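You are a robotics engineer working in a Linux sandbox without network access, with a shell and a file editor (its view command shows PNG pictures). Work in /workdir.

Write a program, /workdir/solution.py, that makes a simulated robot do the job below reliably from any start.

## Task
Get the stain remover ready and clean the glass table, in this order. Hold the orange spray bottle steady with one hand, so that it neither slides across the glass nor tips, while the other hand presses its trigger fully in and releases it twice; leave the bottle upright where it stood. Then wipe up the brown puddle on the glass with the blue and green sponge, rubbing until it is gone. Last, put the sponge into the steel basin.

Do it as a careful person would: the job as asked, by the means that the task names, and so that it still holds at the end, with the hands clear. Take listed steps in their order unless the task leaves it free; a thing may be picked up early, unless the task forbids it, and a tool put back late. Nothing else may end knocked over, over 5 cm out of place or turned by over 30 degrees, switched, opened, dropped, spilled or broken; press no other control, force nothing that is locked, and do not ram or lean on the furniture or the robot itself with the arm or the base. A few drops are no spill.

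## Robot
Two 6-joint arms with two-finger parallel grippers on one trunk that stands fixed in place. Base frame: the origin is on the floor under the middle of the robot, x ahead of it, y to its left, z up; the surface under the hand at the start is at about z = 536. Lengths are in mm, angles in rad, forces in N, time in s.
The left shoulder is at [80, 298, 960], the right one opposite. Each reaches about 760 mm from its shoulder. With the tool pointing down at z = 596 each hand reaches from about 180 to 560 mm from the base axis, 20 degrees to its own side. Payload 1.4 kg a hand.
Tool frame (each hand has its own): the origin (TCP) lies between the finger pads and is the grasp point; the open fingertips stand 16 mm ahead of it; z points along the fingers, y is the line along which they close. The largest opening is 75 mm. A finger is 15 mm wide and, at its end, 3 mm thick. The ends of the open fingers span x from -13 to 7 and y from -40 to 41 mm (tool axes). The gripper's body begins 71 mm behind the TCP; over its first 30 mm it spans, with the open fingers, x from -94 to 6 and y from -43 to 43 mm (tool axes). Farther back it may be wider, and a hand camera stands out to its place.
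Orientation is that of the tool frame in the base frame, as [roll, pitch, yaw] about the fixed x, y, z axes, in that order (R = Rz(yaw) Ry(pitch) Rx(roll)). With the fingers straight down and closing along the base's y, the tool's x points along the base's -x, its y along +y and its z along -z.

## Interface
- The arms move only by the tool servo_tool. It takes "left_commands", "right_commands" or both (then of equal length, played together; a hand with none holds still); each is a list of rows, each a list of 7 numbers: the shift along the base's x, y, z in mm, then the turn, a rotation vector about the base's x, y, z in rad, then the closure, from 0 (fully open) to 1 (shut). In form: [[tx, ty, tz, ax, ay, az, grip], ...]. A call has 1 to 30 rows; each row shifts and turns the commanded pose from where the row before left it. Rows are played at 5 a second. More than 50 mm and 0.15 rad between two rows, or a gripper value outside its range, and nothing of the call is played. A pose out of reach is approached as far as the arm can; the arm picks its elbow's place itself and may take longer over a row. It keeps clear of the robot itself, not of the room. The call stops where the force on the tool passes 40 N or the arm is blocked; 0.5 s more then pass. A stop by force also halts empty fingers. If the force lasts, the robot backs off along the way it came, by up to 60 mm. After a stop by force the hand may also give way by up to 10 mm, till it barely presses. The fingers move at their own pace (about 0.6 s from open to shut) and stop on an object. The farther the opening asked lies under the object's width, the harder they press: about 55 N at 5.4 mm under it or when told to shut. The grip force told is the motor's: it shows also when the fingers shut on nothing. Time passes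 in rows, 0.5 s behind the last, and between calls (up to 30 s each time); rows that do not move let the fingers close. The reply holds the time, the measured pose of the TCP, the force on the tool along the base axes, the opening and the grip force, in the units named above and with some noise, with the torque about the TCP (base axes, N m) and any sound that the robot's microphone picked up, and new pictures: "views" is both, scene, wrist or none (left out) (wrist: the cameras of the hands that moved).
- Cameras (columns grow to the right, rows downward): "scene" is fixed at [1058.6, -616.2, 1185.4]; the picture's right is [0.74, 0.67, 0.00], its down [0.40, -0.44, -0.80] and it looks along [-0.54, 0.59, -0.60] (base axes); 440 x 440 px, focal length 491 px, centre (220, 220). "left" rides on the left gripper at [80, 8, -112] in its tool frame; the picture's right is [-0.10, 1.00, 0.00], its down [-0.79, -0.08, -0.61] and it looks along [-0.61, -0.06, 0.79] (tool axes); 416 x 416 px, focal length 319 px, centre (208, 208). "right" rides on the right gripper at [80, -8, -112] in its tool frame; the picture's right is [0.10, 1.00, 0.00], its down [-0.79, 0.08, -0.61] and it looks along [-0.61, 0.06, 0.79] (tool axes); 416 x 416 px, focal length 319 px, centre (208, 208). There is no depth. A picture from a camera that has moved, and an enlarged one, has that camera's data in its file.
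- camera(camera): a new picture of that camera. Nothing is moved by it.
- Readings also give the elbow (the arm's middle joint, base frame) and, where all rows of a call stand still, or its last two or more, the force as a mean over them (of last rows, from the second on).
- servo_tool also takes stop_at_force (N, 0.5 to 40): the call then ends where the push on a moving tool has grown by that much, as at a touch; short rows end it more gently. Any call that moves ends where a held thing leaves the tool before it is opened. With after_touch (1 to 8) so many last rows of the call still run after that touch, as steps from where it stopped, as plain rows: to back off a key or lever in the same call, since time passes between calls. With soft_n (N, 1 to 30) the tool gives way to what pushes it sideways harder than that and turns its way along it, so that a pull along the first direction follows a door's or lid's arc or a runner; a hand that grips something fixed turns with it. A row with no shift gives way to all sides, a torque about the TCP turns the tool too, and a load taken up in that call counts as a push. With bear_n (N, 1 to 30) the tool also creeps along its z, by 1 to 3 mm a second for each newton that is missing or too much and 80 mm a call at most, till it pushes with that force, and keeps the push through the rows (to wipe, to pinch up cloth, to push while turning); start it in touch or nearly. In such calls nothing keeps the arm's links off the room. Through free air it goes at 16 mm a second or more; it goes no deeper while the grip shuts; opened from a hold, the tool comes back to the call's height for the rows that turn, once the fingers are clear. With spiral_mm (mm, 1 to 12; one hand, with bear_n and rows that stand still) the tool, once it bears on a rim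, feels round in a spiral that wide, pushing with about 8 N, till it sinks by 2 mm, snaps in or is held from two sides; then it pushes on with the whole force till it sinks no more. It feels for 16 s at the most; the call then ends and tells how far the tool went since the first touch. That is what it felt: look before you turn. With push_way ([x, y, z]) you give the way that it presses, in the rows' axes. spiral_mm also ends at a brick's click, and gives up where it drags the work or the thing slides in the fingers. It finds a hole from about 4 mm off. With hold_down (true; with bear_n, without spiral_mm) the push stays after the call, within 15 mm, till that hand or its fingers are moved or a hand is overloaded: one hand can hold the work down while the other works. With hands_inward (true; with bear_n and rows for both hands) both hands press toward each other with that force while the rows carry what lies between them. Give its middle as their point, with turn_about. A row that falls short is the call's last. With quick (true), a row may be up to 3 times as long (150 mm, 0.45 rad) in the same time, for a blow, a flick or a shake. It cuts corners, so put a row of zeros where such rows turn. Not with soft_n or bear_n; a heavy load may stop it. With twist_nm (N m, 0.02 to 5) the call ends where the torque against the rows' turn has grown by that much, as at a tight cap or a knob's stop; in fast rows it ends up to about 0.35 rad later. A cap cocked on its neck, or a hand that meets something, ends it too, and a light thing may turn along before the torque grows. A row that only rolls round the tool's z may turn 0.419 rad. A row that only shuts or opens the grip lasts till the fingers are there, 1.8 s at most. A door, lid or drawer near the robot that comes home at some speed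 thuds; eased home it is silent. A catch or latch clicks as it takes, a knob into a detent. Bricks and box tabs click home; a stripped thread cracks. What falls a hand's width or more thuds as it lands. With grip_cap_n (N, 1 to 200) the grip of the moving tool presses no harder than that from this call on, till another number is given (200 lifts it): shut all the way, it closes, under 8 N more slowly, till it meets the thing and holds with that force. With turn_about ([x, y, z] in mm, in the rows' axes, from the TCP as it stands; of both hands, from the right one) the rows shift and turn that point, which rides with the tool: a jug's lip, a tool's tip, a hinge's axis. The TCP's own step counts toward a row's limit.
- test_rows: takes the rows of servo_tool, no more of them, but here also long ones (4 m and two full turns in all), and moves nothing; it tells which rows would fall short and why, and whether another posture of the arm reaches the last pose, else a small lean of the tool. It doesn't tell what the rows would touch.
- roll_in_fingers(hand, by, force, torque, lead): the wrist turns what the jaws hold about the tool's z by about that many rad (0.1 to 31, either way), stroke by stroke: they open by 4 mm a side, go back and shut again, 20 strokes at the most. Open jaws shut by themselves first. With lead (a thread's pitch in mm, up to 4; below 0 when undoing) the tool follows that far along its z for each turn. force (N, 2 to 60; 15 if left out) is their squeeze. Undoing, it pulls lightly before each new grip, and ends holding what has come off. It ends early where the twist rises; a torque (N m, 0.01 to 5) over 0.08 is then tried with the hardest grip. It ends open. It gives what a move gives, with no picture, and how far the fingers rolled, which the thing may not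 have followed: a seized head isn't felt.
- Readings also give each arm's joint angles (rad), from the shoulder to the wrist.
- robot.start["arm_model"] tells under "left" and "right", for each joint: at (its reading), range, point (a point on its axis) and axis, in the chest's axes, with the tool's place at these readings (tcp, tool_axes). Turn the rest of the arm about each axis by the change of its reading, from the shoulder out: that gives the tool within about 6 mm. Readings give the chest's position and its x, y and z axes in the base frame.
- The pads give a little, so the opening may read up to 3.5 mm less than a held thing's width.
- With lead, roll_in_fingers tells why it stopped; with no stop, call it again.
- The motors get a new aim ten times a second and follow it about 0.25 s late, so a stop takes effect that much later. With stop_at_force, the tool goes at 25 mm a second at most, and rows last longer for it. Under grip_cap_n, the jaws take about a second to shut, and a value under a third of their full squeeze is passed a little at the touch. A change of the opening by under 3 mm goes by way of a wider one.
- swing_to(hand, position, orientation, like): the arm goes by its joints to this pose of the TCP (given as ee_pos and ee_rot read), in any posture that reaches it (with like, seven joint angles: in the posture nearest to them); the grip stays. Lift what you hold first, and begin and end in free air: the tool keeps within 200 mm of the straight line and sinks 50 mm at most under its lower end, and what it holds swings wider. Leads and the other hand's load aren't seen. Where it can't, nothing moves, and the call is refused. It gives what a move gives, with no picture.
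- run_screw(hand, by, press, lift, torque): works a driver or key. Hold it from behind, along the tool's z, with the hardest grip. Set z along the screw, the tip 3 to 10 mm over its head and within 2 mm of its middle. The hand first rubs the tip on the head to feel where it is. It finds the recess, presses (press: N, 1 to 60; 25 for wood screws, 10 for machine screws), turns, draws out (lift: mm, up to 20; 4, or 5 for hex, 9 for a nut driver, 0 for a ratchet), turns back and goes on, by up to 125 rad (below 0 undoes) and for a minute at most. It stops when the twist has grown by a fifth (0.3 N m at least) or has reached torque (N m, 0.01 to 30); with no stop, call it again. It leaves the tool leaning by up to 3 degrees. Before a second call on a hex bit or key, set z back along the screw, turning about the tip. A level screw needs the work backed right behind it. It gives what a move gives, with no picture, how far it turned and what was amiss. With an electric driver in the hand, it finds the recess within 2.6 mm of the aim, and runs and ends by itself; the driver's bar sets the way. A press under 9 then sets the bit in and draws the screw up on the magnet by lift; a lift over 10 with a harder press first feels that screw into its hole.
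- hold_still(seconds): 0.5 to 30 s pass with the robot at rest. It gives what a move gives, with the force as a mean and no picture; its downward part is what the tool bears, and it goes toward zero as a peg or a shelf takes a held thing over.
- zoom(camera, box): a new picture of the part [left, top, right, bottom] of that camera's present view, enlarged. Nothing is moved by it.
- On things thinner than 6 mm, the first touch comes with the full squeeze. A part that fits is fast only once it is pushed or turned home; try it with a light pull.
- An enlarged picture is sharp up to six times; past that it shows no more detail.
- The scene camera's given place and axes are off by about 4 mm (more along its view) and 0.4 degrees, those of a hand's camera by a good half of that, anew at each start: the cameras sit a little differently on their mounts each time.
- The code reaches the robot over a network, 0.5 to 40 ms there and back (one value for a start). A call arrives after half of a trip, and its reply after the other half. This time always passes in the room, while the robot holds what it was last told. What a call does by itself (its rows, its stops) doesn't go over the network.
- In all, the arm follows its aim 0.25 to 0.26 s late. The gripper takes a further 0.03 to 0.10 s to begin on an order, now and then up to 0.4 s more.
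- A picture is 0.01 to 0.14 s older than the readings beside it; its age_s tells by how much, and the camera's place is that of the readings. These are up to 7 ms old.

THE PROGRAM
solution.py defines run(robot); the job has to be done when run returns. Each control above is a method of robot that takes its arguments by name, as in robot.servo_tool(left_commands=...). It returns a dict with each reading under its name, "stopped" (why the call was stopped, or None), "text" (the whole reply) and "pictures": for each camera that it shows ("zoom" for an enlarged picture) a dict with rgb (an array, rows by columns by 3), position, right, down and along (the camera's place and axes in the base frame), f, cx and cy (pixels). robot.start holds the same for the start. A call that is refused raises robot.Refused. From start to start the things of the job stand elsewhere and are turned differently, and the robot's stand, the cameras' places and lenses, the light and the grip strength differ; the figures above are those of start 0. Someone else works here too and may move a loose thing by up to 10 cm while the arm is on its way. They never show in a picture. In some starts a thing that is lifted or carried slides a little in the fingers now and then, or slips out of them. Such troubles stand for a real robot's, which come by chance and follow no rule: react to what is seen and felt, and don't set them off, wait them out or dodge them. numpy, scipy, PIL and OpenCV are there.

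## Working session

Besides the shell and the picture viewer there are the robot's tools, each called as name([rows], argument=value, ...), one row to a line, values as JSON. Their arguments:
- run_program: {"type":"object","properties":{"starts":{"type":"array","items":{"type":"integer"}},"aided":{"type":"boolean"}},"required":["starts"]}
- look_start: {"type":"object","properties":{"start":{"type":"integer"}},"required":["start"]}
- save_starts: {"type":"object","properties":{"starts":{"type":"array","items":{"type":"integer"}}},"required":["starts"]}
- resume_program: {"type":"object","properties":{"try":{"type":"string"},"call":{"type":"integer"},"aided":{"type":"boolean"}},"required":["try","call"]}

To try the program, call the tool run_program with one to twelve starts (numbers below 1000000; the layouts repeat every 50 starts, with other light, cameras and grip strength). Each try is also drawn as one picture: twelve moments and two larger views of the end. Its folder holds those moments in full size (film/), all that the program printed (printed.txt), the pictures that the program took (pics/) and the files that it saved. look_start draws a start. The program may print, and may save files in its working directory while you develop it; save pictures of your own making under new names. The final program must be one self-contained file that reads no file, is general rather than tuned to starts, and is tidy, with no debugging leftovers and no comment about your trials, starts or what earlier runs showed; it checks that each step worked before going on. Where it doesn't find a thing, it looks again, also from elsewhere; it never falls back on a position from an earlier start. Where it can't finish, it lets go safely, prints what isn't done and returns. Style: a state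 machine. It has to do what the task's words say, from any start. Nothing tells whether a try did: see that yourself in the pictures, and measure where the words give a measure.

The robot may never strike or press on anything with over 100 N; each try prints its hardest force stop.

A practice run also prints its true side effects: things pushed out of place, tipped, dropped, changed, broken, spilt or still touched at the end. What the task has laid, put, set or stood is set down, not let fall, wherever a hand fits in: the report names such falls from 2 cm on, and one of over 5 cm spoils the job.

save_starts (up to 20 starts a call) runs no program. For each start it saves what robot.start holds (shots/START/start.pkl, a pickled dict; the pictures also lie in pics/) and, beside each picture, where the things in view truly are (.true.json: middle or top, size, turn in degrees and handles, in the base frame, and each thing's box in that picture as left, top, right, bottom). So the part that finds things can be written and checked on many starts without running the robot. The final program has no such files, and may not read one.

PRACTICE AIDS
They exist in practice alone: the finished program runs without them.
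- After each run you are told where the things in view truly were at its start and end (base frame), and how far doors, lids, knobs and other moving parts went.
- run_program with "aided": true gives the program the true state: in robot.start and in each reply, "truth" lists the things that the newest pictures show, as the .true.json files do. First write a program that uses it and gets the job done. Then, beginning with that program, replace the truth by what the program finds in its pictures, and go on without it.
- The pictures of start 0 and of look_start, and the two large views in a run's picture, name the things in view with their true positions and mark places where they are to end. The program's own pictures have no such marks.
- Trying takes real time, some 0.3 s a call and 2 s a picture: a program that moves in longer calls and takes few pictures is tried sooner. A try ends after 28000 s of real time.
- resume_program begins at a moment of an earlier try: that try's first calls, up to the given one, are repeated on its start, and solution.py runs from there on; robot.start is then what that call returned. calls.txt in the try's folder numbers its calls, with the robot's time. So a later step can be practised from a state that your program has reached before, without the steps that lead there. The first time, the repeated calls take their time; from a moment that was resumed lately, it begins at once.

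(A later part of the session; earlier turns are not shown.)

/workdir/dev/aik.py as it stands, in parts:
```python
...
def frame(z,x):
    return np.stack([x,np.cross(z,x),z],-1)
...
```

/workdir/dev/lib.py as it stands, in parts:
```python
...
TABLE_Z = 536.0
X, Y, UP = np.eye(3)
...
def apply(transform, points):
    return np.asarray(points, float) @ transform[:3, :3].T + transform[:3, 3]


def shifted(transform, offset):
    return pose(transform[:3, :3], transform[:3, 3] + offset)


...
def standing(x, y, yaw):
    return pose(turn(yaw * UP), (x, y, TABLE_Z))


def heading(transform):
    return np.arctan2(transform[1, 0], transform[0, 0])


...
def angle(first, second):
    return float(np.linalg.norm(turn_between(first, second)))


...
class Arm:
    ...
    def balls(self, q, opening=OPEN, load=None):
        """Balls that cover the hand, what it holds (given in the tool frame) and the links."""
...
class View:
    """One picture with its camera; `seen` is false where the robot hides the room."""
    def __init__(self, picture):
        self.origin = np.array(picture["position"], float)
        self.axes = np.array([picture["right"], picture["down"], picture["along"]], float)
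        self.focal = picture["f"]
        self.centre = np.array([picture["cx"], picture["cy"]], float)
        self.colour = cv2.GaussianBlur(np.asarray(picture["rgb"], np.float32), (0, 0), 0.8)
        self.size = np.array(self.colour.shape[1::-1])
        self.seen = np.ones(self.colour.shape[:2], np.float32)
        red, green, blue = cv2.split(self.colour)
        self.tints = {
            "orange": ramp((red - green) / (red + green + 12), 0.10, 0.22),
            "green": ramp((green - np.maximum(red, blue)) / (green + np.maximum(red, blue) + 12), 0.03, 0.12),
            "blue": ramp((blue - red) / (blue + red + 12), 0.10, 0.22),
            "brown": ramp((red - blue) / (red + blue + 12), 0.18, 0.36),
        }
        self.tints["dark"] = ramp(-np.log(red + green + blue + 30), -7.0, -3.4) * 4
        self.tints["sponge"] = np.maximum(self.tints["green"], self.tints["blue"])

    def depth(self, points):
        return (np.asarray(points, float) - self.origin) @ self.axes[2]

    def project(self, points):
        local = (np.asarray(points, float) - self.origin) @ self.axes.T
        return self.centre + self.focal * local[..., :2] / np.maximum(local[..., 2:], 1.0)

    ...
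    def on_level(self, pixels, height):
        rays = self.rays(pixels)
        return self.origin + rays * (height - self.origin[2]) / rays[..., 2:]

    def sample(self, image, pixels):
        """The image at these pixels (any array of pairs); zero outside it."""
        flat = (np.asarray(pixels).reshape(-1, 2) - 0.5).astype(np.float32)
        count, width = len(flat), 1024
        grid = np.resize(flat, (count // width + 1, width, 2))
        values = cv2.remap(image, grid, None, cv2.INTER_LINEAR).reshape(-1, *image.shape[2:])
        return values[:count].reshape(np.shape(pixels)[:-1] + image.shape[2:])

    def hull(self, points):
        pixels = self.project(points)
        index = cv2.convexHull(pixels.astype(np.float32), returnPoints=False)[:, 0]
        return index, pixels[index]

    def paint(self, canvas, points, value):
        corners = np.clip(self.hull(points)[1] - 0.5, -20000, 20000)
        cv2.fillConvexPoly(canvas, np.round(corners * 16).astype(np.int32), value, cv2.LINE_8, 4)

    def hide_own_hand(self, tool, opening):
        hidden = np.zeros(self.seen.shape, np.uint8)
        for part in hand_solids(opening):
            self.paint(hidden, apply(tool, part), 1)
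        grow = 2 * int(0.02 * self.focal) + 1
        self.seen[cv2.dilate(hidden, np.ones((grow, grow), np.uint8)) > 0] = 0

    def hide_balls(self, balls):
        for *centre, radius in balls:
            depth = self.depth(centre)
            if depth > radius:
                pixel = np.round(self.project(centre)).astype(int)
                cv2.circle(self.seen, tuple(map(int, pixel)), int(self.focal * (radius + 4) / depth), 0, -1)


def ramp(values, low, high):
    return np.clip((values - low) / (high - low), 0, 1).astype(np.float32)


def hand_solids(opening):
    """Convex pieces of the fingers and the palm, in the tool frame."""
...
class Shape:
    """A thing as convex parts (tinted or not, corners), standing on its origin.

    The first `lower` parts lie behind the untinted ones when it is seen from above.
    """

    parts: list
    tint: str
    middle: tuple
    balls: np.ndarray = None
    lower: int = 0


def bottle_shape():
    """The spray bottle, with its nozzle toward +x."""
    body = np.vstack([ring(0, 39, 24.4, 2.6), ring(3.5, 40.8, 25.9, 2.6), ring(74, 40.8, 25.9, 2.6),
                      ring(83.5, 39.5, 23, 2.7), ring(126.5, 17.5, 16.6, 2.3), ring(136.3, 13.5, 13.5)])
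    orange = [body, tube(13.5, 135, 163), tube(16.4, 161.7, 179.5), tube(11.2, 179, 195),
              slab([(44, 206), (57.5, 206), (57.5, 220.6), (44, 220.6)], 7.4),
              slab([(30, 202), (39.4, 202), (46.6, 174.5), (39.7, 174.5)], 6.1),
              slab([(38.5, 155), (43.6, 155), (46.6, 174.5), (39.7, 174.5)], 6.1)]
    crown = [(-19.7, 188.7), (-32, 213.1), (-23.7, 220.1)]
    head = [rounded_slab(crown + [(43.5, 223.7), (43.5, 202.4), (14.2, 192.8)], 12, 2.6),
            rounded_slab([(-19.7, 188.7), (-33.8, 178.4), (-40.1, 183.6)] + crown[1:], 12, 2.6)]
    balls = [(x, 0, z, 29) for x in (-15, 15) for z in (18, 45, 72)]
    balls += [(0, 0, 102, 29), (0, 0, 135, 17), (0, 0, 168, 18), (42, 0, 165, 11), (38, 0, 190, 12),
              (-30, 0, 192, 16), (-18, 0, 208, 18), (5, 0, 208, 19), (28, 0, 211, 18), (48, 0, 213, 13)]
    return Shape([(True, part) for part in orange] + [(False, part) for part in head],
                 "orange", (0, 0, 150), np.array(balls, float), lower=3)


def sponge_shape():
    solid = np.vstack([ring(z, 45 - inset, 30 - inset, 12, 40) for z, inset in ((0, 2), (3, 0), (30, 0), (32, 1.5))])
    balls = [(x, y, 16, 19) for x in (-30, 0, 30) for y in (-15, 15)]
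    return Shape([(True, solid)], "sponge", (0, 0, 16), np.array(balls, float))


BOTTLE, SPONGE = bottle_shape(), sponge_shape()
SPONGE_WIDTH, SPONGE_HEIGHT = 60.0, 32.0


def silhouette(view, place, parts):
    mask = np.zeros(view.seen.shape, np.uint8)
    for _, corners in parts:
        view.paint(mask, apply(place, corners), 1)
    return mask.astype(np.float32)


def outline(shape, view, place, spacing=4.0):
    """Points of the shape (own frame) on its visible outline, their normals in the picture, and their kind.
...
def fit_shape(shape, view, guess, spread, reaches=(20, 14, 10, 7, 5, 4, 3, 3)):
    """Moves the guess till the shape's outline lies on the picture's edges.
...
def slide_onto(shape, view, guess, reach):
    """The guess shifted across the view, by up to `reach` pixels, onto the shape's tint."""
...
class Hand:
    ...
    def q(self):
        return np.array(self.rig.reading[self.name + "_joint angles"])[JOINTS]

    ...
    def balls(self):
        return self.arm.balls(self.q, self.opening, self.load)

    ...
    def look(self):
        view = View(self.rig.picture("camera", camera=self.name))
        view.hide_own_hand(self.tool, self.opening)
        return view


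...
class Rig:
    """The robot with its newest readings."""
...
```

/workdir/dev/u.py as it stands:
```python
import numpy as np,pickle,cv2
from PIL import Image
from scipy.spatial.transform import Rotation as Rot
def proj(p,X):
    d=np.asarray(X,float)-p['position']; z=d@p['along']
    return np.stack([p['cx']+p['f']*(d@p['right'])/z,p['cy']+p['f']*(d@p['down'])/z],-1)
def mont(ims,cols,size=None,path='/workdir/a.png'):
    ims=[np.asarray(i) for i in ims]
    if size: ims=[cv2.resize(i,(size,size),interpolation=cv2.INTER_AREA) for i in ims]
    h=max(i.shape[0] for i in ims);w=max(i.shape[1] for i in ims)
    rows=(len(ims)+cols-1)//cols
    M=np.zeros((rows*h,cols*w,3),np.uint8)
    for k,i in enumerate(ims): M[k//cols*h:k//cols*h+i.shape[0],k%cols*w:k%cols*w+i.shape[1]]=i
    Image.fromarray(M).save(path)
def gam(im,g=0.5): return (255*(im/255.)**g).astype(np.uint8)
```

```bash
cd /workdir/dev && cat > t.py <<'E'
from lib import *
from u import *
import pickle,json
np.set_printoptions(suppress=True,precision=0,linewidth=200)
ims=[]
for i in range(30):
    s=pickle.load(open(f'../shots/{i}/start.pkl','rb'));p=s['pictures']['scene']
    T={t['name']:t for t in json.load(open(f'/workdir/shots/{i}/pics/000_scene.true.json'))['things']}
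    print(i,np.array(p['position']),round(p['f']),'bottle',T['small spray bottle']['centre'][:2],'sponge',T['sponge']['centre'][:2],T['sponge'].get('yaw'),'basin',T['steel basin']['centre'][:2])
    if i<12: ims.append(p['rgb'])
print(T['steel basin'],T['sponge'])
mont(ims,4,400)
E
python3 t.py
```

```text
0 [1059. -616. 1185.] 491 bottle [575.0, 165.0] sponge [509.0, 298.0] None basin [723.0, -215.0]
1 [ 801.  392. 1338.] 454 bottle [434.0, -18.0] sponge [524.0, 149.0] None basin [487.0, -317.0]
2 [ 835. -728. 1638.] 604 bottle [602.0, 59.0] sponge [578.0, 272.0] None basin [570.0, -215.0]
3 [ 987.  460. 1169.] 416 bottle [479.0, -30.0] sponge [553.0, 191.0] None basin [530.0, -336.0]
4 [ 664. -601. 1368.] 426 bottle [534.0, -51.0] sponge [492.0, 289.0] None basin [508.0, -353.0]
5 [1321.  576. 1480.] 588 bottle [508.0, -33.0] sponge [537.0, 186.0] None basin [678.0, -243.0]
6 [1079. -284. 1462.] 400 bottle [565.0, -3.0] sponge [568.0, 272.0] None basin [740.0, -244.0]
7 [1255. -200. 1198.] 486 bottle [518.0, -47.0] sponge [531.0, 223.0] None basin [658.0, -276.0]
8 [1044. -771. 1513.] 604 bottle [587.0, 7.0] sponge [344.0, 296.0] None basin [503.0, -291.0]
9 [ 955. -519. 1721.] 604 bottle [597.0, 39.0] sponge [482.0, 255.0] None basin [467.0, -302.0]
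10 [1063. -483. 1234.] 437 bottle [459.0, 33.0] sponge [560.0, 197.0] None basin [619.0, -243.0]
11 [ 105. -644. 1330.] 535 bottle [489.0, 36.0] sponge [404.0, 296.0] None basin [525.0, -327.0]
12 [1108. -557. 1173.] 488 bottle [538.0, 40.0] sponge [544.0, 285.0] None basin [622.0, -297.0]
13 [1314.   52. 1229.] 421 bottle [525.0, -83.0] sponge [530.0, 329.0] None basin [675.0, -295.0]
14 [ 886.  552. 1234.] 419 bottle [626.0, -24.0] sponge [619.0, 267.0] None basin [535.0, -338.0]
15 [1031. -149. 1398.] 432 bottle [364.0, -34.0] sponge [369.0, 293.0] None basin [517.0, -347.0]
16 [1446. -389. 1446.] 604 bottle [593.0, 28.0] sponge [348.0, 298.0] None basin [628.0, -245.0]
17 [ 1145. -1030.  1795.] 604 bottle [541.0, 5.0] sponge [508.0, 403.0] None basin [632.0, -209.0]
18 [1119. -227. 1220.] 505 bottle [444.0, -39.0] sponge [508.0, 146.0] None basin [494.0, -320.0]
19 [1288. -111. 1287.] 479 bottle [472.0, -128.0] sponge [423.0, 320.0] None basin [713.0, -282.0]
20 [1112. -387. 1285.] 403 bottle [591.0, 164.0] sponge [546.0, 410.0] None basin [518.0, -265.0]
21 [1118.  187. 1368.] 466 bottle [410.0, -121.0] sponge [626.0, 228.0] None basin [676.0, -208.0]
22 [ 643. -737. 1199.] 524 bottle [562.0, 96.0] sponge [455.0, 252.0] None basin [535.0, -279.0]
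23 [1094.  330. 1237.] 401 bottle [517.0, 49.0] sponge [414.0, 334.0] None basin [578.0, -229.0]
24 [1159.  303. 1185.] 427 bottle [449.0, -118.0] sponge [540.0, 151.0] None basin [659.0, -270.0]
25 [ 903.  454. 1271.] 454 bottle [641.0, 29.0] sponge [572.0, 240.0] None basin [526.0, -212.0]
26 [1239.   19. 1258.] 461 bottle [475.0, 150.0] sponge [443.0, 357.0] None basin [629.0, -226.0]
27 [1434.  346. 1370.] 544 bottle [403.0, -105.0] sponge [481.0, 198.0] None basin [587.0, -387.0]
28 [1276.  769. 1914.] 604 bottle [554.0, 195.0] sponge [573.0, 323.0] None basin [551.0, -225.0]
29 [ 855.  517. 1146.] 446 bottle [580.0, -32.0] sponge [506.0, 186.0] None basin [465.0, -240.0]
{'name': 'steel basin', 'centre': [465.0, -240.0, 575.0], 'size': [248.0, 242.0, 78.0], 'yaw': 178.0, 'tilt': 0, 'foot_top_z': [536.0, 614.0], 'box': [92, 185, 206, 261]} {'name': 'sponge', 'centre': [506.0, 186.0, 552.0], 'corners': [[552.0, 213.0, 539.0], [463.0, 219.0, 539.0], [459.0, 159.0, 553.0], [548.0, 153.0, 565.0]], 'top_z': 568.0, 'box': [229, 335, 298, 398]}
```

View /workdir/a.png

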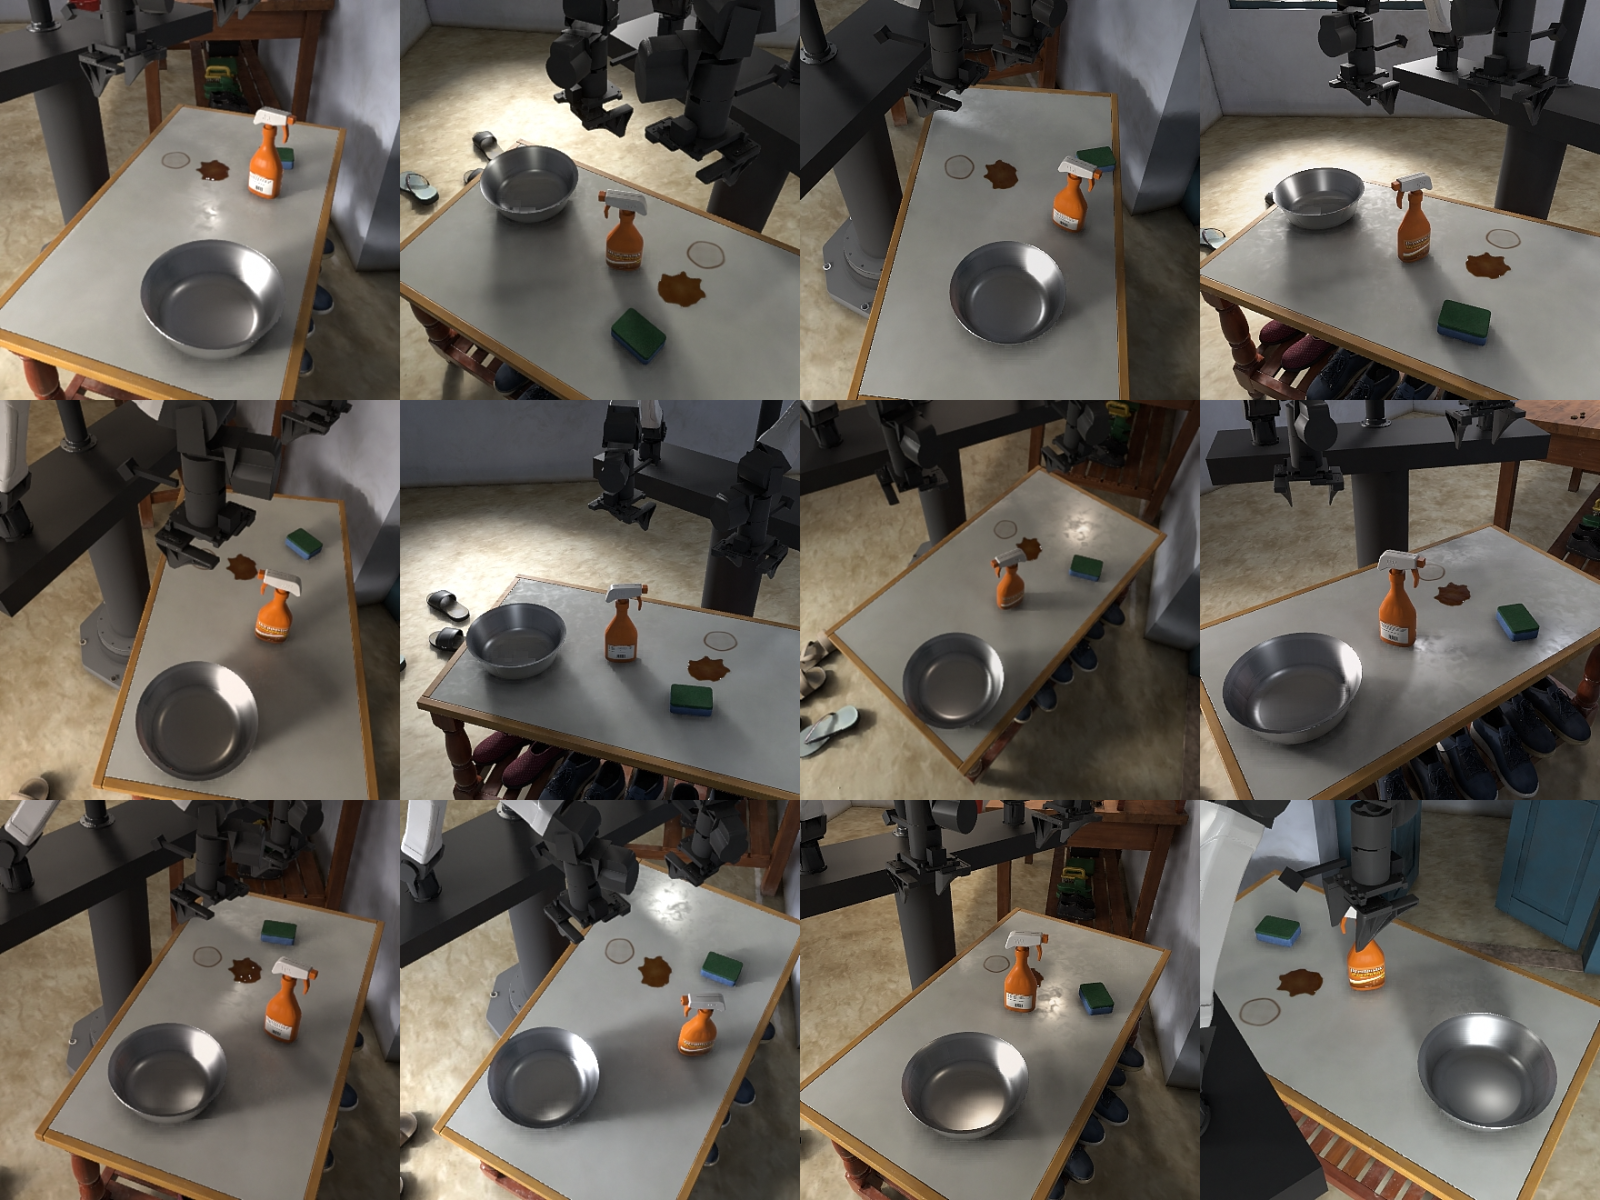

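```bash
cd /workdir && cat > src/40_finding.py <<'E'
# --------------------------------------------------------------------------- finding things

AREA = np.array([[150.0, -560.0], [900.0, 600.0]])


def level_grid(height, step):
    """Points over the work area, as rows along y and columns along x."""
    xs, ys = np.meshgrid(*(np.arange(low, high, step) for low, high in AREA.T))
    return np.dstack([xs, ys, np.full(xs.shape, height)])


def peaks(scores, points, count, apart):
    """The best points that lie at least so far apart, with their scores."""
    scores, points = scores.ravel().copy(), points.reshape(-1, 3)
    for _ in range(count):
        best = scores.argmax()
        yield points[best], float(scores[best])
        scores[np.linalg.norm(points - points[best], axis=1) < apart] = -np.inf


def likely_spots(shape, view):
    """Places on the table where a patch of the shape's tint and size stands out."""
    grid = level_grid(TABLE_Z, 8.0)
    sideways = np.cross(grid - view.origin, UP)
    sideways /= np.linalg.norm(sideways, axis=2, keepdims=True) + 1e-9

    def tint(marks):
        points = np.stack([grid + side * sideways + height * UP for side, height in marks])
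        return view.sample(view.tints[shape.tint] * view.seen, view.project(points)).mean(0)

    inside = [(side * near, height) for near, _, height in shape.girths for side in (-1, 0, 1)]
    outside = [(side * far, height) for _, far, height in shape.girths for side in (-1, 1)]
    return [spot for spot, score in peaks(tint(inside) - tint(outside), grid, 3, 70) if score > 0.25]


def cover(shape, view, place):
    """How well the tinted parts and the tint close to them cover each other, from 0 to 1."""
    mask = silhouette(view, place, [part for part in shape.parts if part[0]])
    grow = 2 * int(15 * view.focal / max(view.depth(place[:3, 3]), 50)) + 1
    near = cv2.dilate(mask, np.ones((grow, grow), np.uint8)) * view.seen
    tint = view.tints[shape.tint]
    return float((tint * mask * near).sum() / (np.maximum(tint, mask) * near).sum().clip(1))


def fit_on_table(shape, view, spot):
    """The shape's best place near the spot, whichever way it is turned, and how well it fits."""
    guesses = []
    for yaw in np.arange(0, shape.period, np.pi / 8):
        guess = standing(*spot[:2], yaw)
        reach = 35 * view.focal / view.depth(guess[:3, 3])
        middle = apply(slide_onto(shape, view, guess, reach), shape.middle)
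        guess = standing(*view.on_level(view.project(middle), TABLE_Z + shape.middle[2])[:2], yaw)
        guesses.append(guess)
    guesses.sort(key=lambda guess: -cover(shape, view, guess))
    fits = [fit_shape(shape, view, guess, np.array([12, 12, 4, 0.005, 0.005, 0.3]), (10, 7, 5, 4, 3))
            for guess in guesses[:len(guesses) // 3 + 1]]
    return max(((place, (found + cover(shape, view, place)) / 2) for place, found in fits), key=lambda fit: fit[1])


def find_rim(view):
    """The middle of the basin's rim, and how much of the rim shows there."""
    step = 2.0
    grid = level_grid(TABLE_Z + BASIN_HEIGHT, step)
    pixels = view.project(grid)
    image = np.log(view.sample(view.colour.mean(2), pixels) + 12)
    seen = cv2.erode(view.sample(view.seen, pixels) * (view.depth(grid) > 50), np.ones((5, 5), np.uint8)) > 0.99
    slope = (cv2.Sobel(image, cv2.CV_32F, 1, 0) + 1j * cv2.Sobel(image, cv2.CV_32F, 0, 1)) / 8
    edges = seen * slope ** 2 / (np.abs(slope) ** 2 + 0.012 ** 2)
    span = np.arange(-BASIN_RADIUS - 12, BASIN_RADIUS + 12.1, step)
    offsets = span[None, :] + 1j * span[:, None]
    band = np.exp(-0.5 * ((np.abs(offsets) - BASIN_RADIUS) / 2.5) ** 2)
    kernel = band / band.sum() * np.exp(2j * np.angle(offsets))
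    scores = sum(cv2.filter2D(part(edges).astype(np.float32), -1, part(kernel).astype(np.float32),
                              borderType=cv2.BORDER_CONSTANT) for part in (np.real, np.imag))
    return next(peaks(scores, grid, 1, 0))
E
python3 - <<'E'
import re
p='/workdir/src/30_vision.py';s=open(p).read()
s=s.replace('''    The first `lower` parts lie behind the untinted ones when it is seen from above.
    """
''','''    `girths` are (half width surely inside, half width surely outside, height) and `period` is the turn after
    which it looks the same. The first `lower` parts lie behind the untinted ones when it is seen from above.
    """
''')
s=s.replace('''    balls: np.ndarray = None
    lower: int = 0
''','''    balls: np.ndarray = None
    girths: tuple = ()
    period: float = 2 * np.pi
    lower: int = 0
''')
s=s.replace('''                 "orange", (0, 0, 150), np.array(balls, float), lower=3)''','''                 "orange", (0, 0, 150), np.array(balls, float),
                 girths=((18, 55, 10), (18, 55, 50), (16, 52, 80), (12, 45, 100), (8, 36, 120), (6, 30, 145)), lower=3)''')
s=s.replace('''    return Shape([(True, solid)], "sponge", (0, 0, 16), np.array(balls, float))''','''    return Shape([(True, solid)], "sponge", (0, 0, 16), np.array(balls, float),
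                 girths=((20, 66, 0), (22, 66, 16), (20, 66, 32)), period=np.pi)''')
s=s.replace('''SPONGE_WIDTH, SPONGE_HEIGHT = 60.0, 32.0
''','''SPONGE_WIDTH, SPONGE_HEIGHT = 60.0, 32.0
BASIN_RADIUS, BASIN_HEIGHT = 120.0, 77.0
''')
open(p,'w').write(s)
E
cat src/[1-6]* > dev/lib.py; cd dev; cat > tfind.py <<'E'
from lib import *
from u import *
import pickle,json,time
np.set_printoptions(suppress=True,precision=0,linewidth=200)
class Rb: pass
def fakezoom(p,pt,half):
    v=View(p);c=v.project(pt);r=half*v.focal/v.depth(pt);k=220/r
    M=np.array([[k,0,220-k*(c[0]-.5)-.5],[0,k,220-k*(c[1]-.5)-.5]]);q=dict(p);q['rgb']=cv2.warpAffine(p['rgb'],M,(440,440),flags=cv2.INTER_CUBIC)
    q['f']=p['f']*k;q['cx']=220+k*(p['cx']-c[0]);q['cy']=220+k*(p['cy']-c[1]);return q
for i in range(30):
    s=pickle.load(open(f'../shots/{i}/start.pkl','rb'));p=s['pictures']['scene'];rb=Rb();rb.start=s;rig=Rig(rb)
    T={t['name']:t for t in json.load(open(f'/workdir/shots/{i}/pics/000_scene.true.json'))['things']}
    v=View(p)
    for h in rig.hands: v.hide_balls(h.balls())
    t=time.time();c,sc=find_rim(v);row=f"{i:2d} basin {c[:2]-T['steel basin']['centre'][:2]} {sc:.2f} "
    b=T['small spray bottle'];B=standing(*b['centre'][:2],np.radians(b['yaw']+180));B=shifted(B,-8.3*B[:3,0])
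    k=np.array(T['sponge']['corners']);e=max((k[1]-k[0],k[2]-k[1]),key=lambda e:np.linalg.norm(e[:2]));S=standing(*T['sponge']['centre'][:2],np.arctan2(e[1],e[0]))
    for sh,G,half in((BOTTLE,B,170),(SPONGE,S,110)):
        row+=' |'
        for spot in likely_spots(sh,v):
            z=View(fakezoom(p,spot+sh.middle,half))
            for h in rig.hands: z.hide_balls(h.balls())
            P,f=fit_on_table(sh,z,spot);d=(heading(P)-heading(G)+sh.period/2)%sh.period-sh.period/2
            row+=f" {(P-G)[:3,3]} {np.degrees(d):.0f}d {f:.2f};"
    print(row,round(time.time()-t,1))
E
python3 tfind.py
```

```text
 0 basin [ 3. -3.] 0.73  | [-162.  410.   -0.] 131d 0.48; [ 2. -2. -3.] -1d 0.79; [ 1. -1. -3.] -0d 0.79; | [10. 14.  0.] -88d 0.35; [ 318. -356.    0.] -12d 0.10; [-404.  280.    0.] -58d 0.41; 3.5
 1 basin [-9. -3.] 0.79  | [-9. -2. -4.] -1d 0.82; [380. -21.  -0.] -5d 0.38; [-37. 144.   0.] -42d 0.29; | [-3. -1.  2.] -5d 0.61; [-1.  9.  1.] 11d 0.49; [222. -64.  -0.] 42d 0.11; 3.4
 2 basin [-2.  5.] 0.72  | [-0.  7. -2.] -1d 0.85; [-282.  475.    0.] -63d 0.59; [-181.   12.   -1.] -36d 0.27; | [1. 8. 0.] 0d 0.59; [274.  10.   0.] 51d 0.34; [247.  17.  -1.] 65d 0.32; 3.5
 3 basin [-4. -4.] 0.83  | [-3.  2.  0.] -1d 0.87; [-3.  2.  1.] -1d 0.88; [427.   5.   0.] 76d 0.42; | [2. 5. 3.] -8d 0.61; [170.   6.   0.] 19d 0.19; [238. -60.   0.] 19d 0.21; 3.5
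 4 basin [ 0. -1.] 0.77  | [-2. -4. -1.] 1d 0.87; [-2. -4. -1.] 1d 0.87; [-134.   89.   -1.] -34d 0.26; | [  0. -11.   1.] 1d 0.91; [290. -57.  -0.] -89d 0.13; [  0. -11.   1.] 1d 0.92; 4.5
 5 basin [4. 9.] 0.88  | [-1.  4. -5.] 0d 0.82; [-0.  5. -5.] 0d 0.81; [-37. 228.  -1.] 6d 0.20; | [ 6. 10.  2.] 4d 0.68; [258.  45.   0.] 7d 0.25; [336. -51.  -0.] 11d 0.29; 4.5
 6 basin [ 2. -2.] 0.72  | [-0. -3. -2.] 1d 0.81; [-102.  589.    1.] 62d 0.39; [-112.  125.   -0.] 59d 0.24; | [ 4. -6.  1.] 1d 0.96; [ 274. -221.   -0.] 66d 0.25; [ 263. -225.    0.] 70d 0.19; 4.7
 7 basin [4. 2.] 0.60  | [2. 1. 1.] 1d 0.82; [2. 1. 1.] 0d 0.82; [-448.  430.    2.] 99d 0.50; | [4. 5. 2.] -0d 0.70; [ 359. -176.   -0.] 88d 0.42; [ 341. -221.    0.] -12d 0.31; 5.0
 8 basin [-3. -7.] 0.70  | [-1. -9.  1.] 0d 0.86; [-270.  635.    1.] -83d 0.51; [-218.  528.    0.] -86d 0.50; | [  6. -14.   3.] -2d 0.95; [  6. -14.   3.] -2d 0.95; [ 432. -336.    0.] 81d 0.11; 5.7
 9 basin [3. 4.] 0.72  | [-2.  3. -3.] 1d 0.83; [-201.   50.   -0.] 106d 0.33; [-281.  579.    0.] 41d 0.45; | [1. 2. 1.] 1d 0.70; [ 260. -191.   -0.] -84d 0.20; 4.6
10 basin [3. 5.] 0.62  | [ 1. -2.  4.] -0d 0.80; [-56. 541.   1.] -110d 0.48; [ 214. -503.    1.] -20d 0.38; | [ 3. -2.  4.] 5d 0.72; [ 275. -259.   -0.] -39d 0.28; [ 259. -254.    0.] -62d 0.27; 5.8
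11 basin [-9.  3.] 0.64  | [-5. 10. -2.] -0d 0.88; [-280. -342.   -0.] 123d 0.43; [-147.   40.    1.] -159d 0.18; | [-8. 13.  1.] 0d 0.66; [527. 206.  -0.] -81d 0.42; [-5.  8.  1.] 0d 0.68; 5.2
12 basin [6. 3.] 0.65  | [-127.  549.    1.] -117d 0.50; [6. 6. 2.] 1d 0.74; [-132.  553.   -2.] -126d 0.51; | [ 5. 11.  2.] -6d 0.69; [ 316. -379.    1.] 5d 0.34; [ 316. -379.    1.] 4d 0.35; 6.2
13 basin [-7.  5.] 0.78  | [-398.  500.   -0.] -170d 0.55; [-15.   2.  -4.] 2d 0.79; [268. 422.   0.] -167d 0.45; | [-4.  3.  6.] -1d 0.78; [ 390. -209.    0.] 5d 0.35; [ 377. -261.    0.] 89d 0.33; 5.8
14 basin [ 1. -2.] 0.78  | [ 2. -6. -2.] -2d 0.82; [255. 109.  -1.] -145d 0.35; [-137.  189.   -0.] 56d 0.24; | [ 2. -4.  1.] -0d 0.68; [170. -31.  -0.] -41d 0.27; [6. 1. 7.] -4d 0.69; 5.3
15 basin [ 17. -11.] 0.69  | [-2. -1. -1.] -0d 0.80; [ 36. 131.   0.] 78d 0.27; [ 497. -133.   -0.] -123d 0.35; | [-1. -0.  2.] -3d 0.68; [ 424. -237.   -0.] -14d 0.27; [ 412. -202.    0.] -58d 0.30; 5.9
16 basin [-14.   3.] 0.55  | [-17.   8.  -3.] 1d 0.76; [156. 238.   1.] 34d 0.40; [ 174. -482.    0.] 82d 0.34; | [-13.   8.   2.] -6d 0.72; [ 535. -255.    0.] -64d 0.40; [ 484. -208.   -0.] 36d 0.37; 5.9
17 basin [10. -3.] 0.73  | [ 9. -1. -1.] 1d 0.76; [-154.  571.    0.] -144d 0.51; [  59. -555.    0.] -83d 0.46; | [11. -5.  1.] 1d 0.89; [415. 150.  -0.] 88d 0.43; [11. -5.  2.] 1d 0.90; 5.4
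18 basin [-6.  2.] 0.65  | [-6. -0. -0.] -3d 0.79; [-6. -0. -0.] -3d 0.80; [-359.  369.   -0.] 50d 0.38; | [ 7. -6. 10.] 1d 0.91; [281. -64.  -0.] 30d 0.42; [281. -64.  -0.] 29d 0.39; 5.1
19 basin [-3.  2.] 0.60  | [-6.  3. -1.] -2d 0.80; [-401.  509.    1.] 119d 0.59; [298. 416.   1.] 91d 0.42; | [-0.  4.  3.] -2d 0.74; [ 470. -239.   -0.] 72d 0.36; [392. -95.  -0.] -61d 0.28; 4.8
20 basin [2. 7.] 0.58  | [-3. 13. -4.] 0d 0.87; [-509.  161.    2.] 56d 0.43; [-146.  445.   -0.] 33d 0.49; | [6. 4. 4.] -3d 0.74; [ 310. -389.    1.] 69d 0.39; [ 310. -389.    1.] 69d 0.39; 4.7
21 basin [-2.  0.] 0.78  | [-7.  1. -1.] -1d 0.85; [326. 495.  -0.] 1d 0.36; [-10.  -1.  -3.] -0d 0.83; | [-3.  2.  1.] 5d 0.59; [ 197. -119.   -0.] -31d 0.42; [170. -49.   0.] -35d 0.37; 4.6
22 basin [-7. -5.] 0.67  | [-5.  1. -2.] 1d 0.85; [-5.  0. -2.] 1d 0.85; [-12.  67.   0.] -8d 0.36; | [ 315. -162.   -1.] 68d 0.56; [ -2. -11.   4.] 2d 0.72; [ 315. -160.   -2.] 68d 0.55; 4.8
23 basin [-6.  1.] 0.85  | [-9.  0. -4.] -1d 0.81; [-9.  1. -4.] -1d 0.81; [357. -36.  -0.] -72d 0.39; | [5. 3. 8.] -3d 0.72; [ 376. -177.   -1.] 40d 0.37; [ 403. -257.    0.] 19d 0.28; 5.5
24 basin [-1.  8.] 0.83  | [-5.  7. -4.] -1d 0.80; [-4.  7. -3.] -1d 0.81; [-52. -24.  -1.] -51d 0.38; | [10. 11. 10.] 1d 0.83; [ 9. 11.  8.] 2d 0.84; [282. -23.   0.] -40d 0.16; 5.2
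25 basin [ 8. 12.] 0.78  | [ 3.  7. -3.] -1d 0.80; [249. -27.  -0.] 118d 0.37; [-198.  134.    0.] -40d 0.26; | [3. 8. 1.] 1d 0.71; [3. 8. 1.] 1d 0.71; [239. -88.  -0.] 53d 0.18; 5.5
26 basin [-3.  8.] 0.75  | [270. 195.   0.] 30d 0.41; [-12.   5.  -2.] 2d 0.79; [-396.  274.    2.] 26d 0.60; | [-4.  6.  3.] 0d 0.70; [ 410. -206.    0.] -14d 0.38; [ 413. -278.    1.] -12d 0.37; 5.6
27 basin [3. 5.] 0.84  | [-7.  7. -2.] -5d 0.80; [-14.   4.  -5.] -2d 0.80; [-5.  7. -1.] -5d 0.80; | [-1. 12.  1.] 0d 0.74; [-1. 12.  1.] 1d 0.75; [331. -71.  -0.] 4d 0.19; 5.5
28 basin [13.  3.] 0.85  | [ 9. -1. -3.] -0d 0.79; [-152.   12.    1.] 153d 0.28; [342. -86.  -0.] -106d 0.41; | [10.  1.  1.] 5d 0.65; [229.  75.  -0.] -41d 0.50; [240. -12.   0.] -35d 0.46; 5.2
29 basin [9. 2.] 0.75  | [9. 1. 1.] 2d 0.77; [9. 0. 1.] 2d 0.78; [247.  90.   1.] -37d 0.37; | [7. 6. 1.] -0d 0.66; [13.  3.  2.] -6d 0.60; [251. -77.   0.] 72d 0.07; 5.3
```

```bash
cd /workdir/dev; cat > t.py <<'E'
from lib import *
from u import *
import pickle,json,time
exec(open('tfind.py').read().split('for i in range(30)')[0])
ims=[]
for i in (1,2,3,4,5,9,11,14,21,22,28,29):
    s=pickle.load(open(f'../shots/{i}/start.pkl','rb'));p=s['pictures']['scene']
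    T={t['name']:t for t in json.load(open(f'/workdir/shots/{i}/pics/000_scene.true.json'))['things']}
    c=np.array(T['sponge']['centre']);q=fakezoom(p,c,80);z=View(q);P,f=fit_on_table(SPONGE,z,c)
    im=gam(q['rgb'],.7).copy()
    pts,n,k=outline(SPONGE,z,P)
    for u in z.project(apply(P,pts)): cv2.circle(im,(int(u[0]),int(u[1])),1,(255,0,0),-1)
    ims+=[im,(np.dstack([z.tints['green']*0,z.tints['green'],z.tints['blue']])*255).astype(np.uint8)]
    print(i,z.sample(z.colour,z.project(apply(P,[(0,0,32),(80,0,0)]))))
mont(ims,6,240)
E
python3 t.py
```

```text
1 [[20. 38. 25.]
 [76. 77. 74.]]
2 [[25. 45. 29.]
 [78. 79. 86.]]
3 [[26. 47. 33.]
 [ 0.  0.  0.]]
4 [[ 31.  49.  30.]
 [117. 110.  98.]]
5 [[30. 53. 37.]
 [ 0.  0.  0.]]
9 [[ 36.  61.  43.]
 [130. 131. 131.]]
11 [[30. 54. 36.]
 [ 0.  0.  0.]]
14 [[ 30.  52.  34.]
 [106. 105. 102.]]
21 [[30. 50. 34.]
 [49. 33. 14.]]
22 [[ 27.  51.  35.]
 [188. 102.  28.]]
28 [[23. 43. 29.]
 [ 0.  0.  0.]]
29 [[ 43.  69.  47.]
 [110. 115. 109.]]
```

View /workdir/a.png

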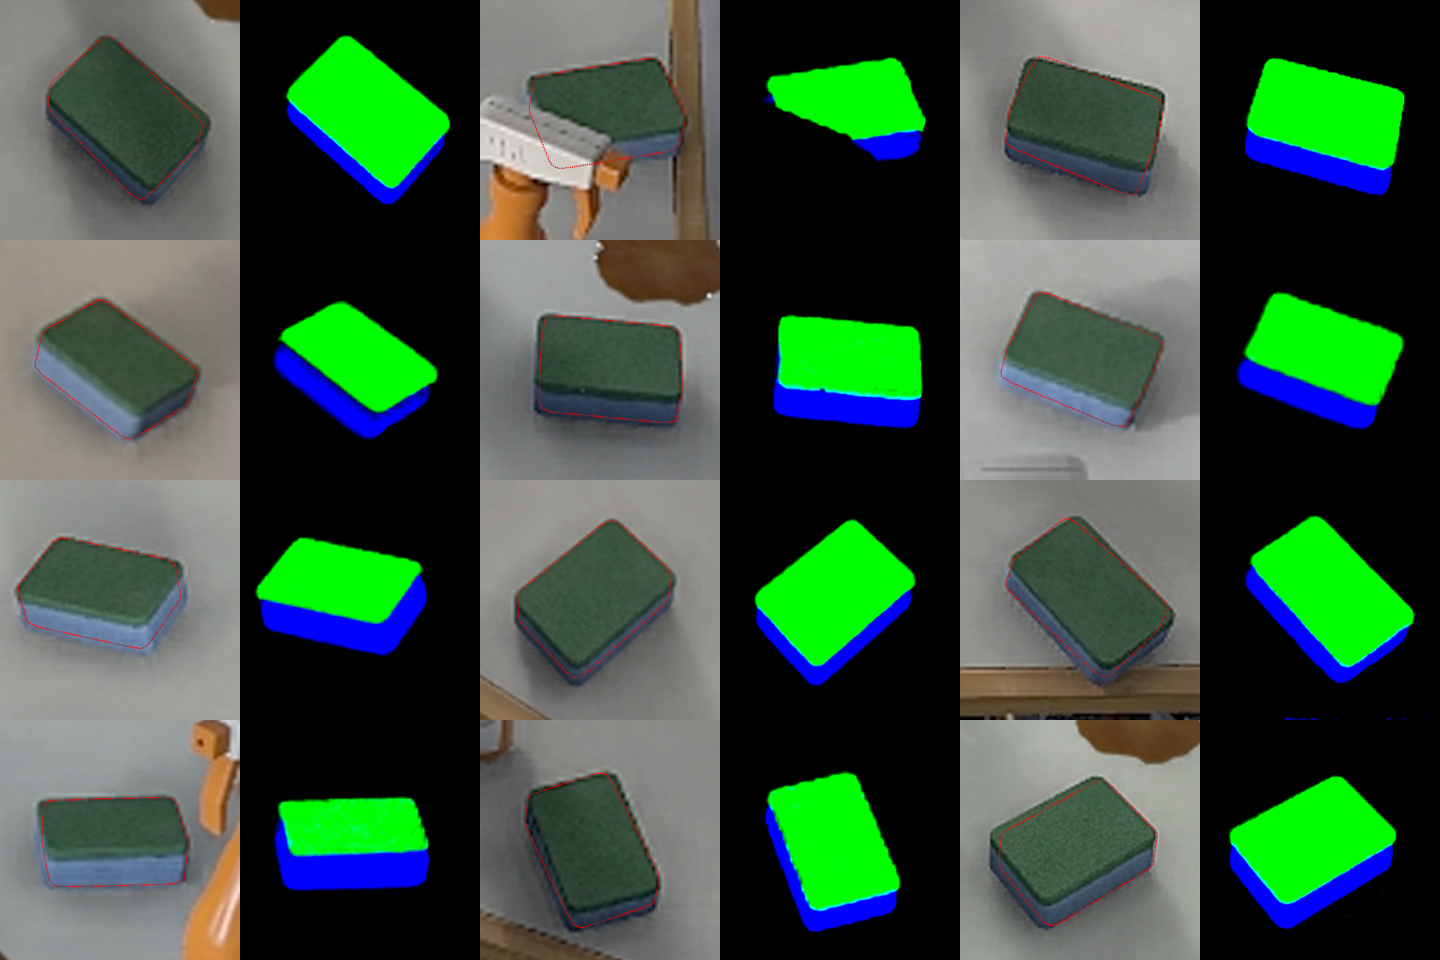

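```bash
cd /workdir/dev; cat > t.py <<'E'
from lib import *
from u import *
import pickle,json,time
from scipy.optimize import minimize
exec(open('tfind.py').read().split('for i in range(30)')[0])
np.set_printoptions(precision=1)
def solid(a,b,h,r):
    def rr(a,b,z):
        return np.array([(sx*(a-r+r*np.cos(t)),sy*(b-r+r*np.sin(t)),z) for sx in(-1,1) for sy in(-1,1) for t in np.linspace(0,np.pi/2,5)])
    return np.vstack([rr(a-1,b-1,0),rr(a,b,2),rr(a,b,h-2),rr(a-1,b-1,h)])
for i in range(30):
    s=pickle.load(open(f'../shots/{i}/start.pkl','rb'));p=s['pictures']['scene']
    T={t['name']:t for t in json.load(open(f'/workdir/shots/{i}/pics/000_scene.true.json'))['things']}
    c=np.array(T['sponge']['centre']);q=fakezoom(p,c,80);z=View(q)
    k=np.array(T['sponge']['corners']);e=max((k[1]-k[0],k[2]-k[1]),key=lambda e:np.linalg.norm(e[:2]))
    C=max(cv2.findContours((z.tints['sponge']>.5).astype(np.uint8),cv2.RETR_EXTERNAL,cv2.CHAIN_APPROX_NONE)[0],key=len)[::6,0]+.5
    def res(p):
        H=z.hull(apply(standing(*p[:3]),solid(*p[3:])))[1];E=np.roll(H,-1,0)-H;N=np.c_[E[:,1],-E[:,0]];N/=np.linalg.norm(N,axis=1)[:,None]+1e-9
        return np.r_[((C[:,None]-H)*N).sum(2).max(1),(p[6]-6)*.3]
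    r=least_squares(res,[c[0],c[1],np.arctan2(e[1],e[0]),45,30,32,6],loss='soft_l1')
    print(i,r.x[3:]*[2,2,1,1],round(r.cost),np.linalg.norm((k[1]-k[0])[:2]).round(),np.linalg.norm((k[2]-k[1])[:2]).round(),T['sponge']['top_z'],T['steel basin']['size'],T['small spray bottle']['size'])
E
python3 t.py
```

```text
0 [93.4 34.6 25.9  0. ] 1466 90.0 60.0 568.0 [248.0, 242.0, 78.0] [99.0, 52.0, 225.0]
1 [93.5 63.1 33.8  8.3] 26 61.0 90.0 568.0 [248.0, 242.0, 78.0] [99.0, 52.0, 225.0]
2 [83.8 57.2 28.   0. ] 1327 89.0 60.0 568.0 [248.0, 242.0, 78.0] [99.0, 52.0, 225.0]
3 [94.1 60.  36.   6.9] 37 59.0 90.0 568.0 [248.0, 242.0, 78.0] [99.0, 52.0, 225.0]
4 [92.  45.2 24.2 -0. ] 2028 90.0 61.0 568.0 [248.0, 242.0, 78.0] [99.0, 52.0, 225.0]
5 [92.1 61.6 32.5  6.3] 55 60.0 90.0 568.0 [248.0, 242.0, 78.0] [99.0, 52.0, 225.0]
6 [89.5 54.4 35.5  6.3] 88 59.0 90.0 568.0 [248.0, 242.0, 78.0] [99.0, 52.0, 225.0]
7 [93.5 64.4 30.9  8. ] 51 89.0 60.0 568.0 [248.0, 242.0, 78.0] [99.0, 52.0, 225.0]
8 [88.5 36.2 46.4  5.1] 1775 90.0 59.0 568.0 [248.0, 242.0, 78.0] [99.0, 52.0, 225.0]
9 [92.4 65.7 28.5  7.9] 72 89.0 60.0 568.0 [248.0, 242.0, 78.0] [99.0, 52.0, 225.0]
10 [90.  63.  32.   6.9] 72 90.0 60.0 568.0 [248.0, 242.0, 78.0] [99.0, 52.0, 225.0]
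11 [93.5 62.4 32.4  6.8] 58 60.0 90.0 568.0 [248.0, 242.0, 78.0] [99.0, 52.0, 225.0]
12 [93.6 64.3 31.2  7.9] 36 60.0 90.0 568.0 [248.0, 242.0, 78.0] [99.0, 52.0, 225.0]
13 [92.  58.1 34.1  5.3] 149 60.0 90.0 568.0 [248.0, 242.0, 78.0] [99.0, 52.0, 225.0]
14 [92.  62.2 33.5  7. ] 23 90.0 59.0 568.0 [248.0, 242.0, 78.0] [99.0, 52.0, 225.0]
15 [91.4 63.  32.6  7.8] 41 60.0 89.0 568.0 [248.0, 242.0, 78.0] [99.0, 52.0, 225.0]
16 [94.5 82.5 18.   7.3] 52 60.0 89.0 568.0 [248.0, 242.0, 78.0] [99.0, 52.0, 225.0]
17 [91.3 34.5 27.7 -0. ] 2587 90.0 60.0 568.0 [248.0, 242.0, 78.0] [99.0, 52.0, 225.0]
18 [92.1 66.  26.6  5.5] 62 59.0 89.0 568.0 [248.0, 242.0, 78.0] [99.0, 52.0, 225.0]
19 [95.2 63.7 29.1 10.8] 67 60.0 89.0 568.0 [248.0, 242.0, 78.0] [99.0, 52.0, 225.0]
20 [92.8 63.7 29.7  8.1] 64 90.0 60.0 568.0 [248.0, 242.0, 78.0] [99.0, 52.0, 225.0]
21 [94.8 64.9 30.7  8.4] 35 60.0 90.0 568.0 [248.0, 242.0, 78.0] [99.0, 52.0, 225.0]
22 [94.3 65.1 29.4  8.8] 73 89.0 60.0 568.0 [248.0, 242.0, 78.0] [99.0, 52.0, 225.0]
23 [93.  60.8 32.5  6.4] 26 60.0 90.0 568.0 [248.0, 242.0, 78.0] [99.0, 52.0, 225.0]
24 [87.3 61.3 35.1  6.1] 58 89.0 60.0 568.0 [248.0, 242.0, 78.0] [99.0, 52.0, 225.0]
25 [91.7 62.1 32.9  7.7] 47 59.0 90.0 568.0 [248.0, 242.0, 78.0] [99.0, 52.0, 225.0]
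26 [92.6 64.6 31.5  8.1] 37 89.0 60.0 568.0 [248.0, 242.0, 78.0] [99.0, 52.0, 225.0]
27 [89.4 62.3 32.7  7.6] 102 90.0 61.0 568.0 [248.0, 242.0, 78.0] [99.0, 52.0, 225.0]
28 [92.3 62.9 33.7  7.4] 38 60.0 89.0 568.0 [248.0, 242.0, 78.0] [99.0, 52.0, 225.0]
29 [93.8 63.8 32.6  7.8] 21 89.0 60.0 568.0 [248.0, 242.0, 78.0] [99.0, 52.0, 225.0]
```

```bash
cd /workdir && python3 - <<'E'
p='/workdir/src/30_vision.py';s=open(p).read()
old=s[s.index('        red, green, blue = cv2.split'):s.index('    def depth(self')]
new='''        red, green, blue = cv2.split(self.colour)
        self.tints = {
            "orange": ramp(excess(red, green), 0.10, 0.22),
            "blue-green": ramp(excess(np.maximum(green, blue), red), 0.09, 0.20),
            "brown": ramp(excess(red, blue), 0.18, 0.36),
            "dark": 4 * ramp(-np.log(red + green + blue + 30), -7.0, -3.4),
        }

'''
s=s.replace(old,new)
s=s.replace('''def ramp(''','''def excess(first, second):
    return (first - second) / (first + second + 12)


def ramp(''')
s=s.replace('''    def hide_own_hand(self, tool, opening):
        hidden = np.zeros(self.seen.shape, np.uint8)
        for part in hand_solids(opening):
            self.paint(hidden, apply(tool, part), 1)
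        grow = 2 * int(0.02 * self.focal) + 1
        self.seen[cv2.dilate(hidden, np.ones((grow, grow), np.uint8)) > 0] = 0
''','''    def hide(self, place, solids, margin):
        """Marks what these convex solids cover, and a margin (rad) around it, as not seen."""
        hidden = np.zeros(self.seen.shape, np.uint8)
        for corners in solids:
            if self.depth(apply(place, corners)).min() > 5:
                self.paint(hidden, apply(place, corners), 1)
        self.seen[grown(hidden, margin * self.focal) > 0] = 0
''')
s=s.replace('''def excess(''','''def grown(mask, radius):
    return cv2.dilate(mask, disc(radius))


def disc(radius):
    return cv2.getStructuringElement(cv2.MORPH_ELLIPSE, (2 * int(radius) + 1,) * 2)


def excess(''')
old=s[s.index('def sponge_shape'):s.index('BOTTLE, SPONGE =')]
new='''def block(length, width, height):
    """The sponge, lying on a face of this length and width."""
    corner = np.linspace(0, np.pi / 2, 5)
    solid = np.array([(a * (length / 2 - 7 + radius * np.cos(t)), b * (width / 2 - 7 + radius * np.sin(t)), z)
                      for z, radius in ((0, 6), (2, 7), (height - 2, 7), (height, 6))
                      for a in (-1, 1) for b in (-1, 1) for t in corner])
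    balls = list(itertools.product(*(np.linspace(15 - size / 2, size / 2 - 15, round(size / 30)) + shift
                                     for size, shift in ((length, 0), (width, 0), (height, height / 2))), [19]))
    return Shape([(True, solid)], "blue-green", (0, 0, height / 2), np.array(balls, float),
                 girths=tuple((width / 3, 66, z) for z in (0, height / 2, height)), period=np.pi)


def fingers_shape(opening):
    """The ends of both fingers, in the tool frame."""
    levels = [(14.9, -3.1, 6, 0, 2.1), (13, -6.9, 7, 0, 2.3), (-8, -25.1, 7, 0.6, 5.8), (-28, -42, 7, 2, 12.1)]
    return Shape([(True, np.array([(x, s * (opening / 2 + y), z) for z, far, near, inner, outer in pair
                                   for x in (far, near) for y in (inner, outer)], float))
                  for pair in itertools.pairwise(levels) for s in (-1, 1)], "dark", (0, 0, 0))


'''
s=s.replace(old,new).replace('bottle_shape(), sponge_shape()','bottle_shape(), block(90, 60, 32)')
s=s.replace('''    lower: int = 0

''','''    lower: int = 0

    @property
    def solids(self):
        return [corners for _, corners in self.parts]

''')
open(p,'w').write(s)
p='/workdir/src/50_motion.py';s=open(p).read()
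s=s.replace("view.hide_own_hand(self.tool, self.opening)","view.hide(self.tool, hand_solids(self.opening), 0.02)")
open(p,'w').write(s)
E
cat src/[1-6]* > dev/lib.py; cd dev; cat > t.py <<'E'
from lib import *
from u import *
import pickle,json,time
class Rb: pass
ims=[]
for i in range(30):
    s=pickle.load(open(f'../shots/{i}/start.pkl','rb'));p=s['pictures']['scene'];rb=Rb();rb.start=s;rig=Rig(rb)
    T={t['name']:t for t in json.load(open(f'/workdir/shots/{i}/pics/000_scene.true.json'))['things']}
    v=View(p)
    for h in rig.hands: v.hide_balls(h.balls())
    b=T['small spray bottle'];B=standing(*b['centre'][:2],np.radians(b['yaw']+180));B=shifted(B,-8.3*B[:3,0])
    v.hide(B,BOTTLE.solids,.012)
    g=level_grid(TABLE_Z,4.)[::-1];px=v.project(g)
    im=gam(v.sample(v.colour,px),.7)*(.5+.5*v.sample(v.seen,px))[...,None];br=v.sample(v.tints['brown']*v.seen,px)
    im[...,0]=np.where(br>.5,255,im[...,0]);ims.append(im.astype(np.uint8))
mont(ims,8)
E
python3 t.py
```

```text
(no output)
```

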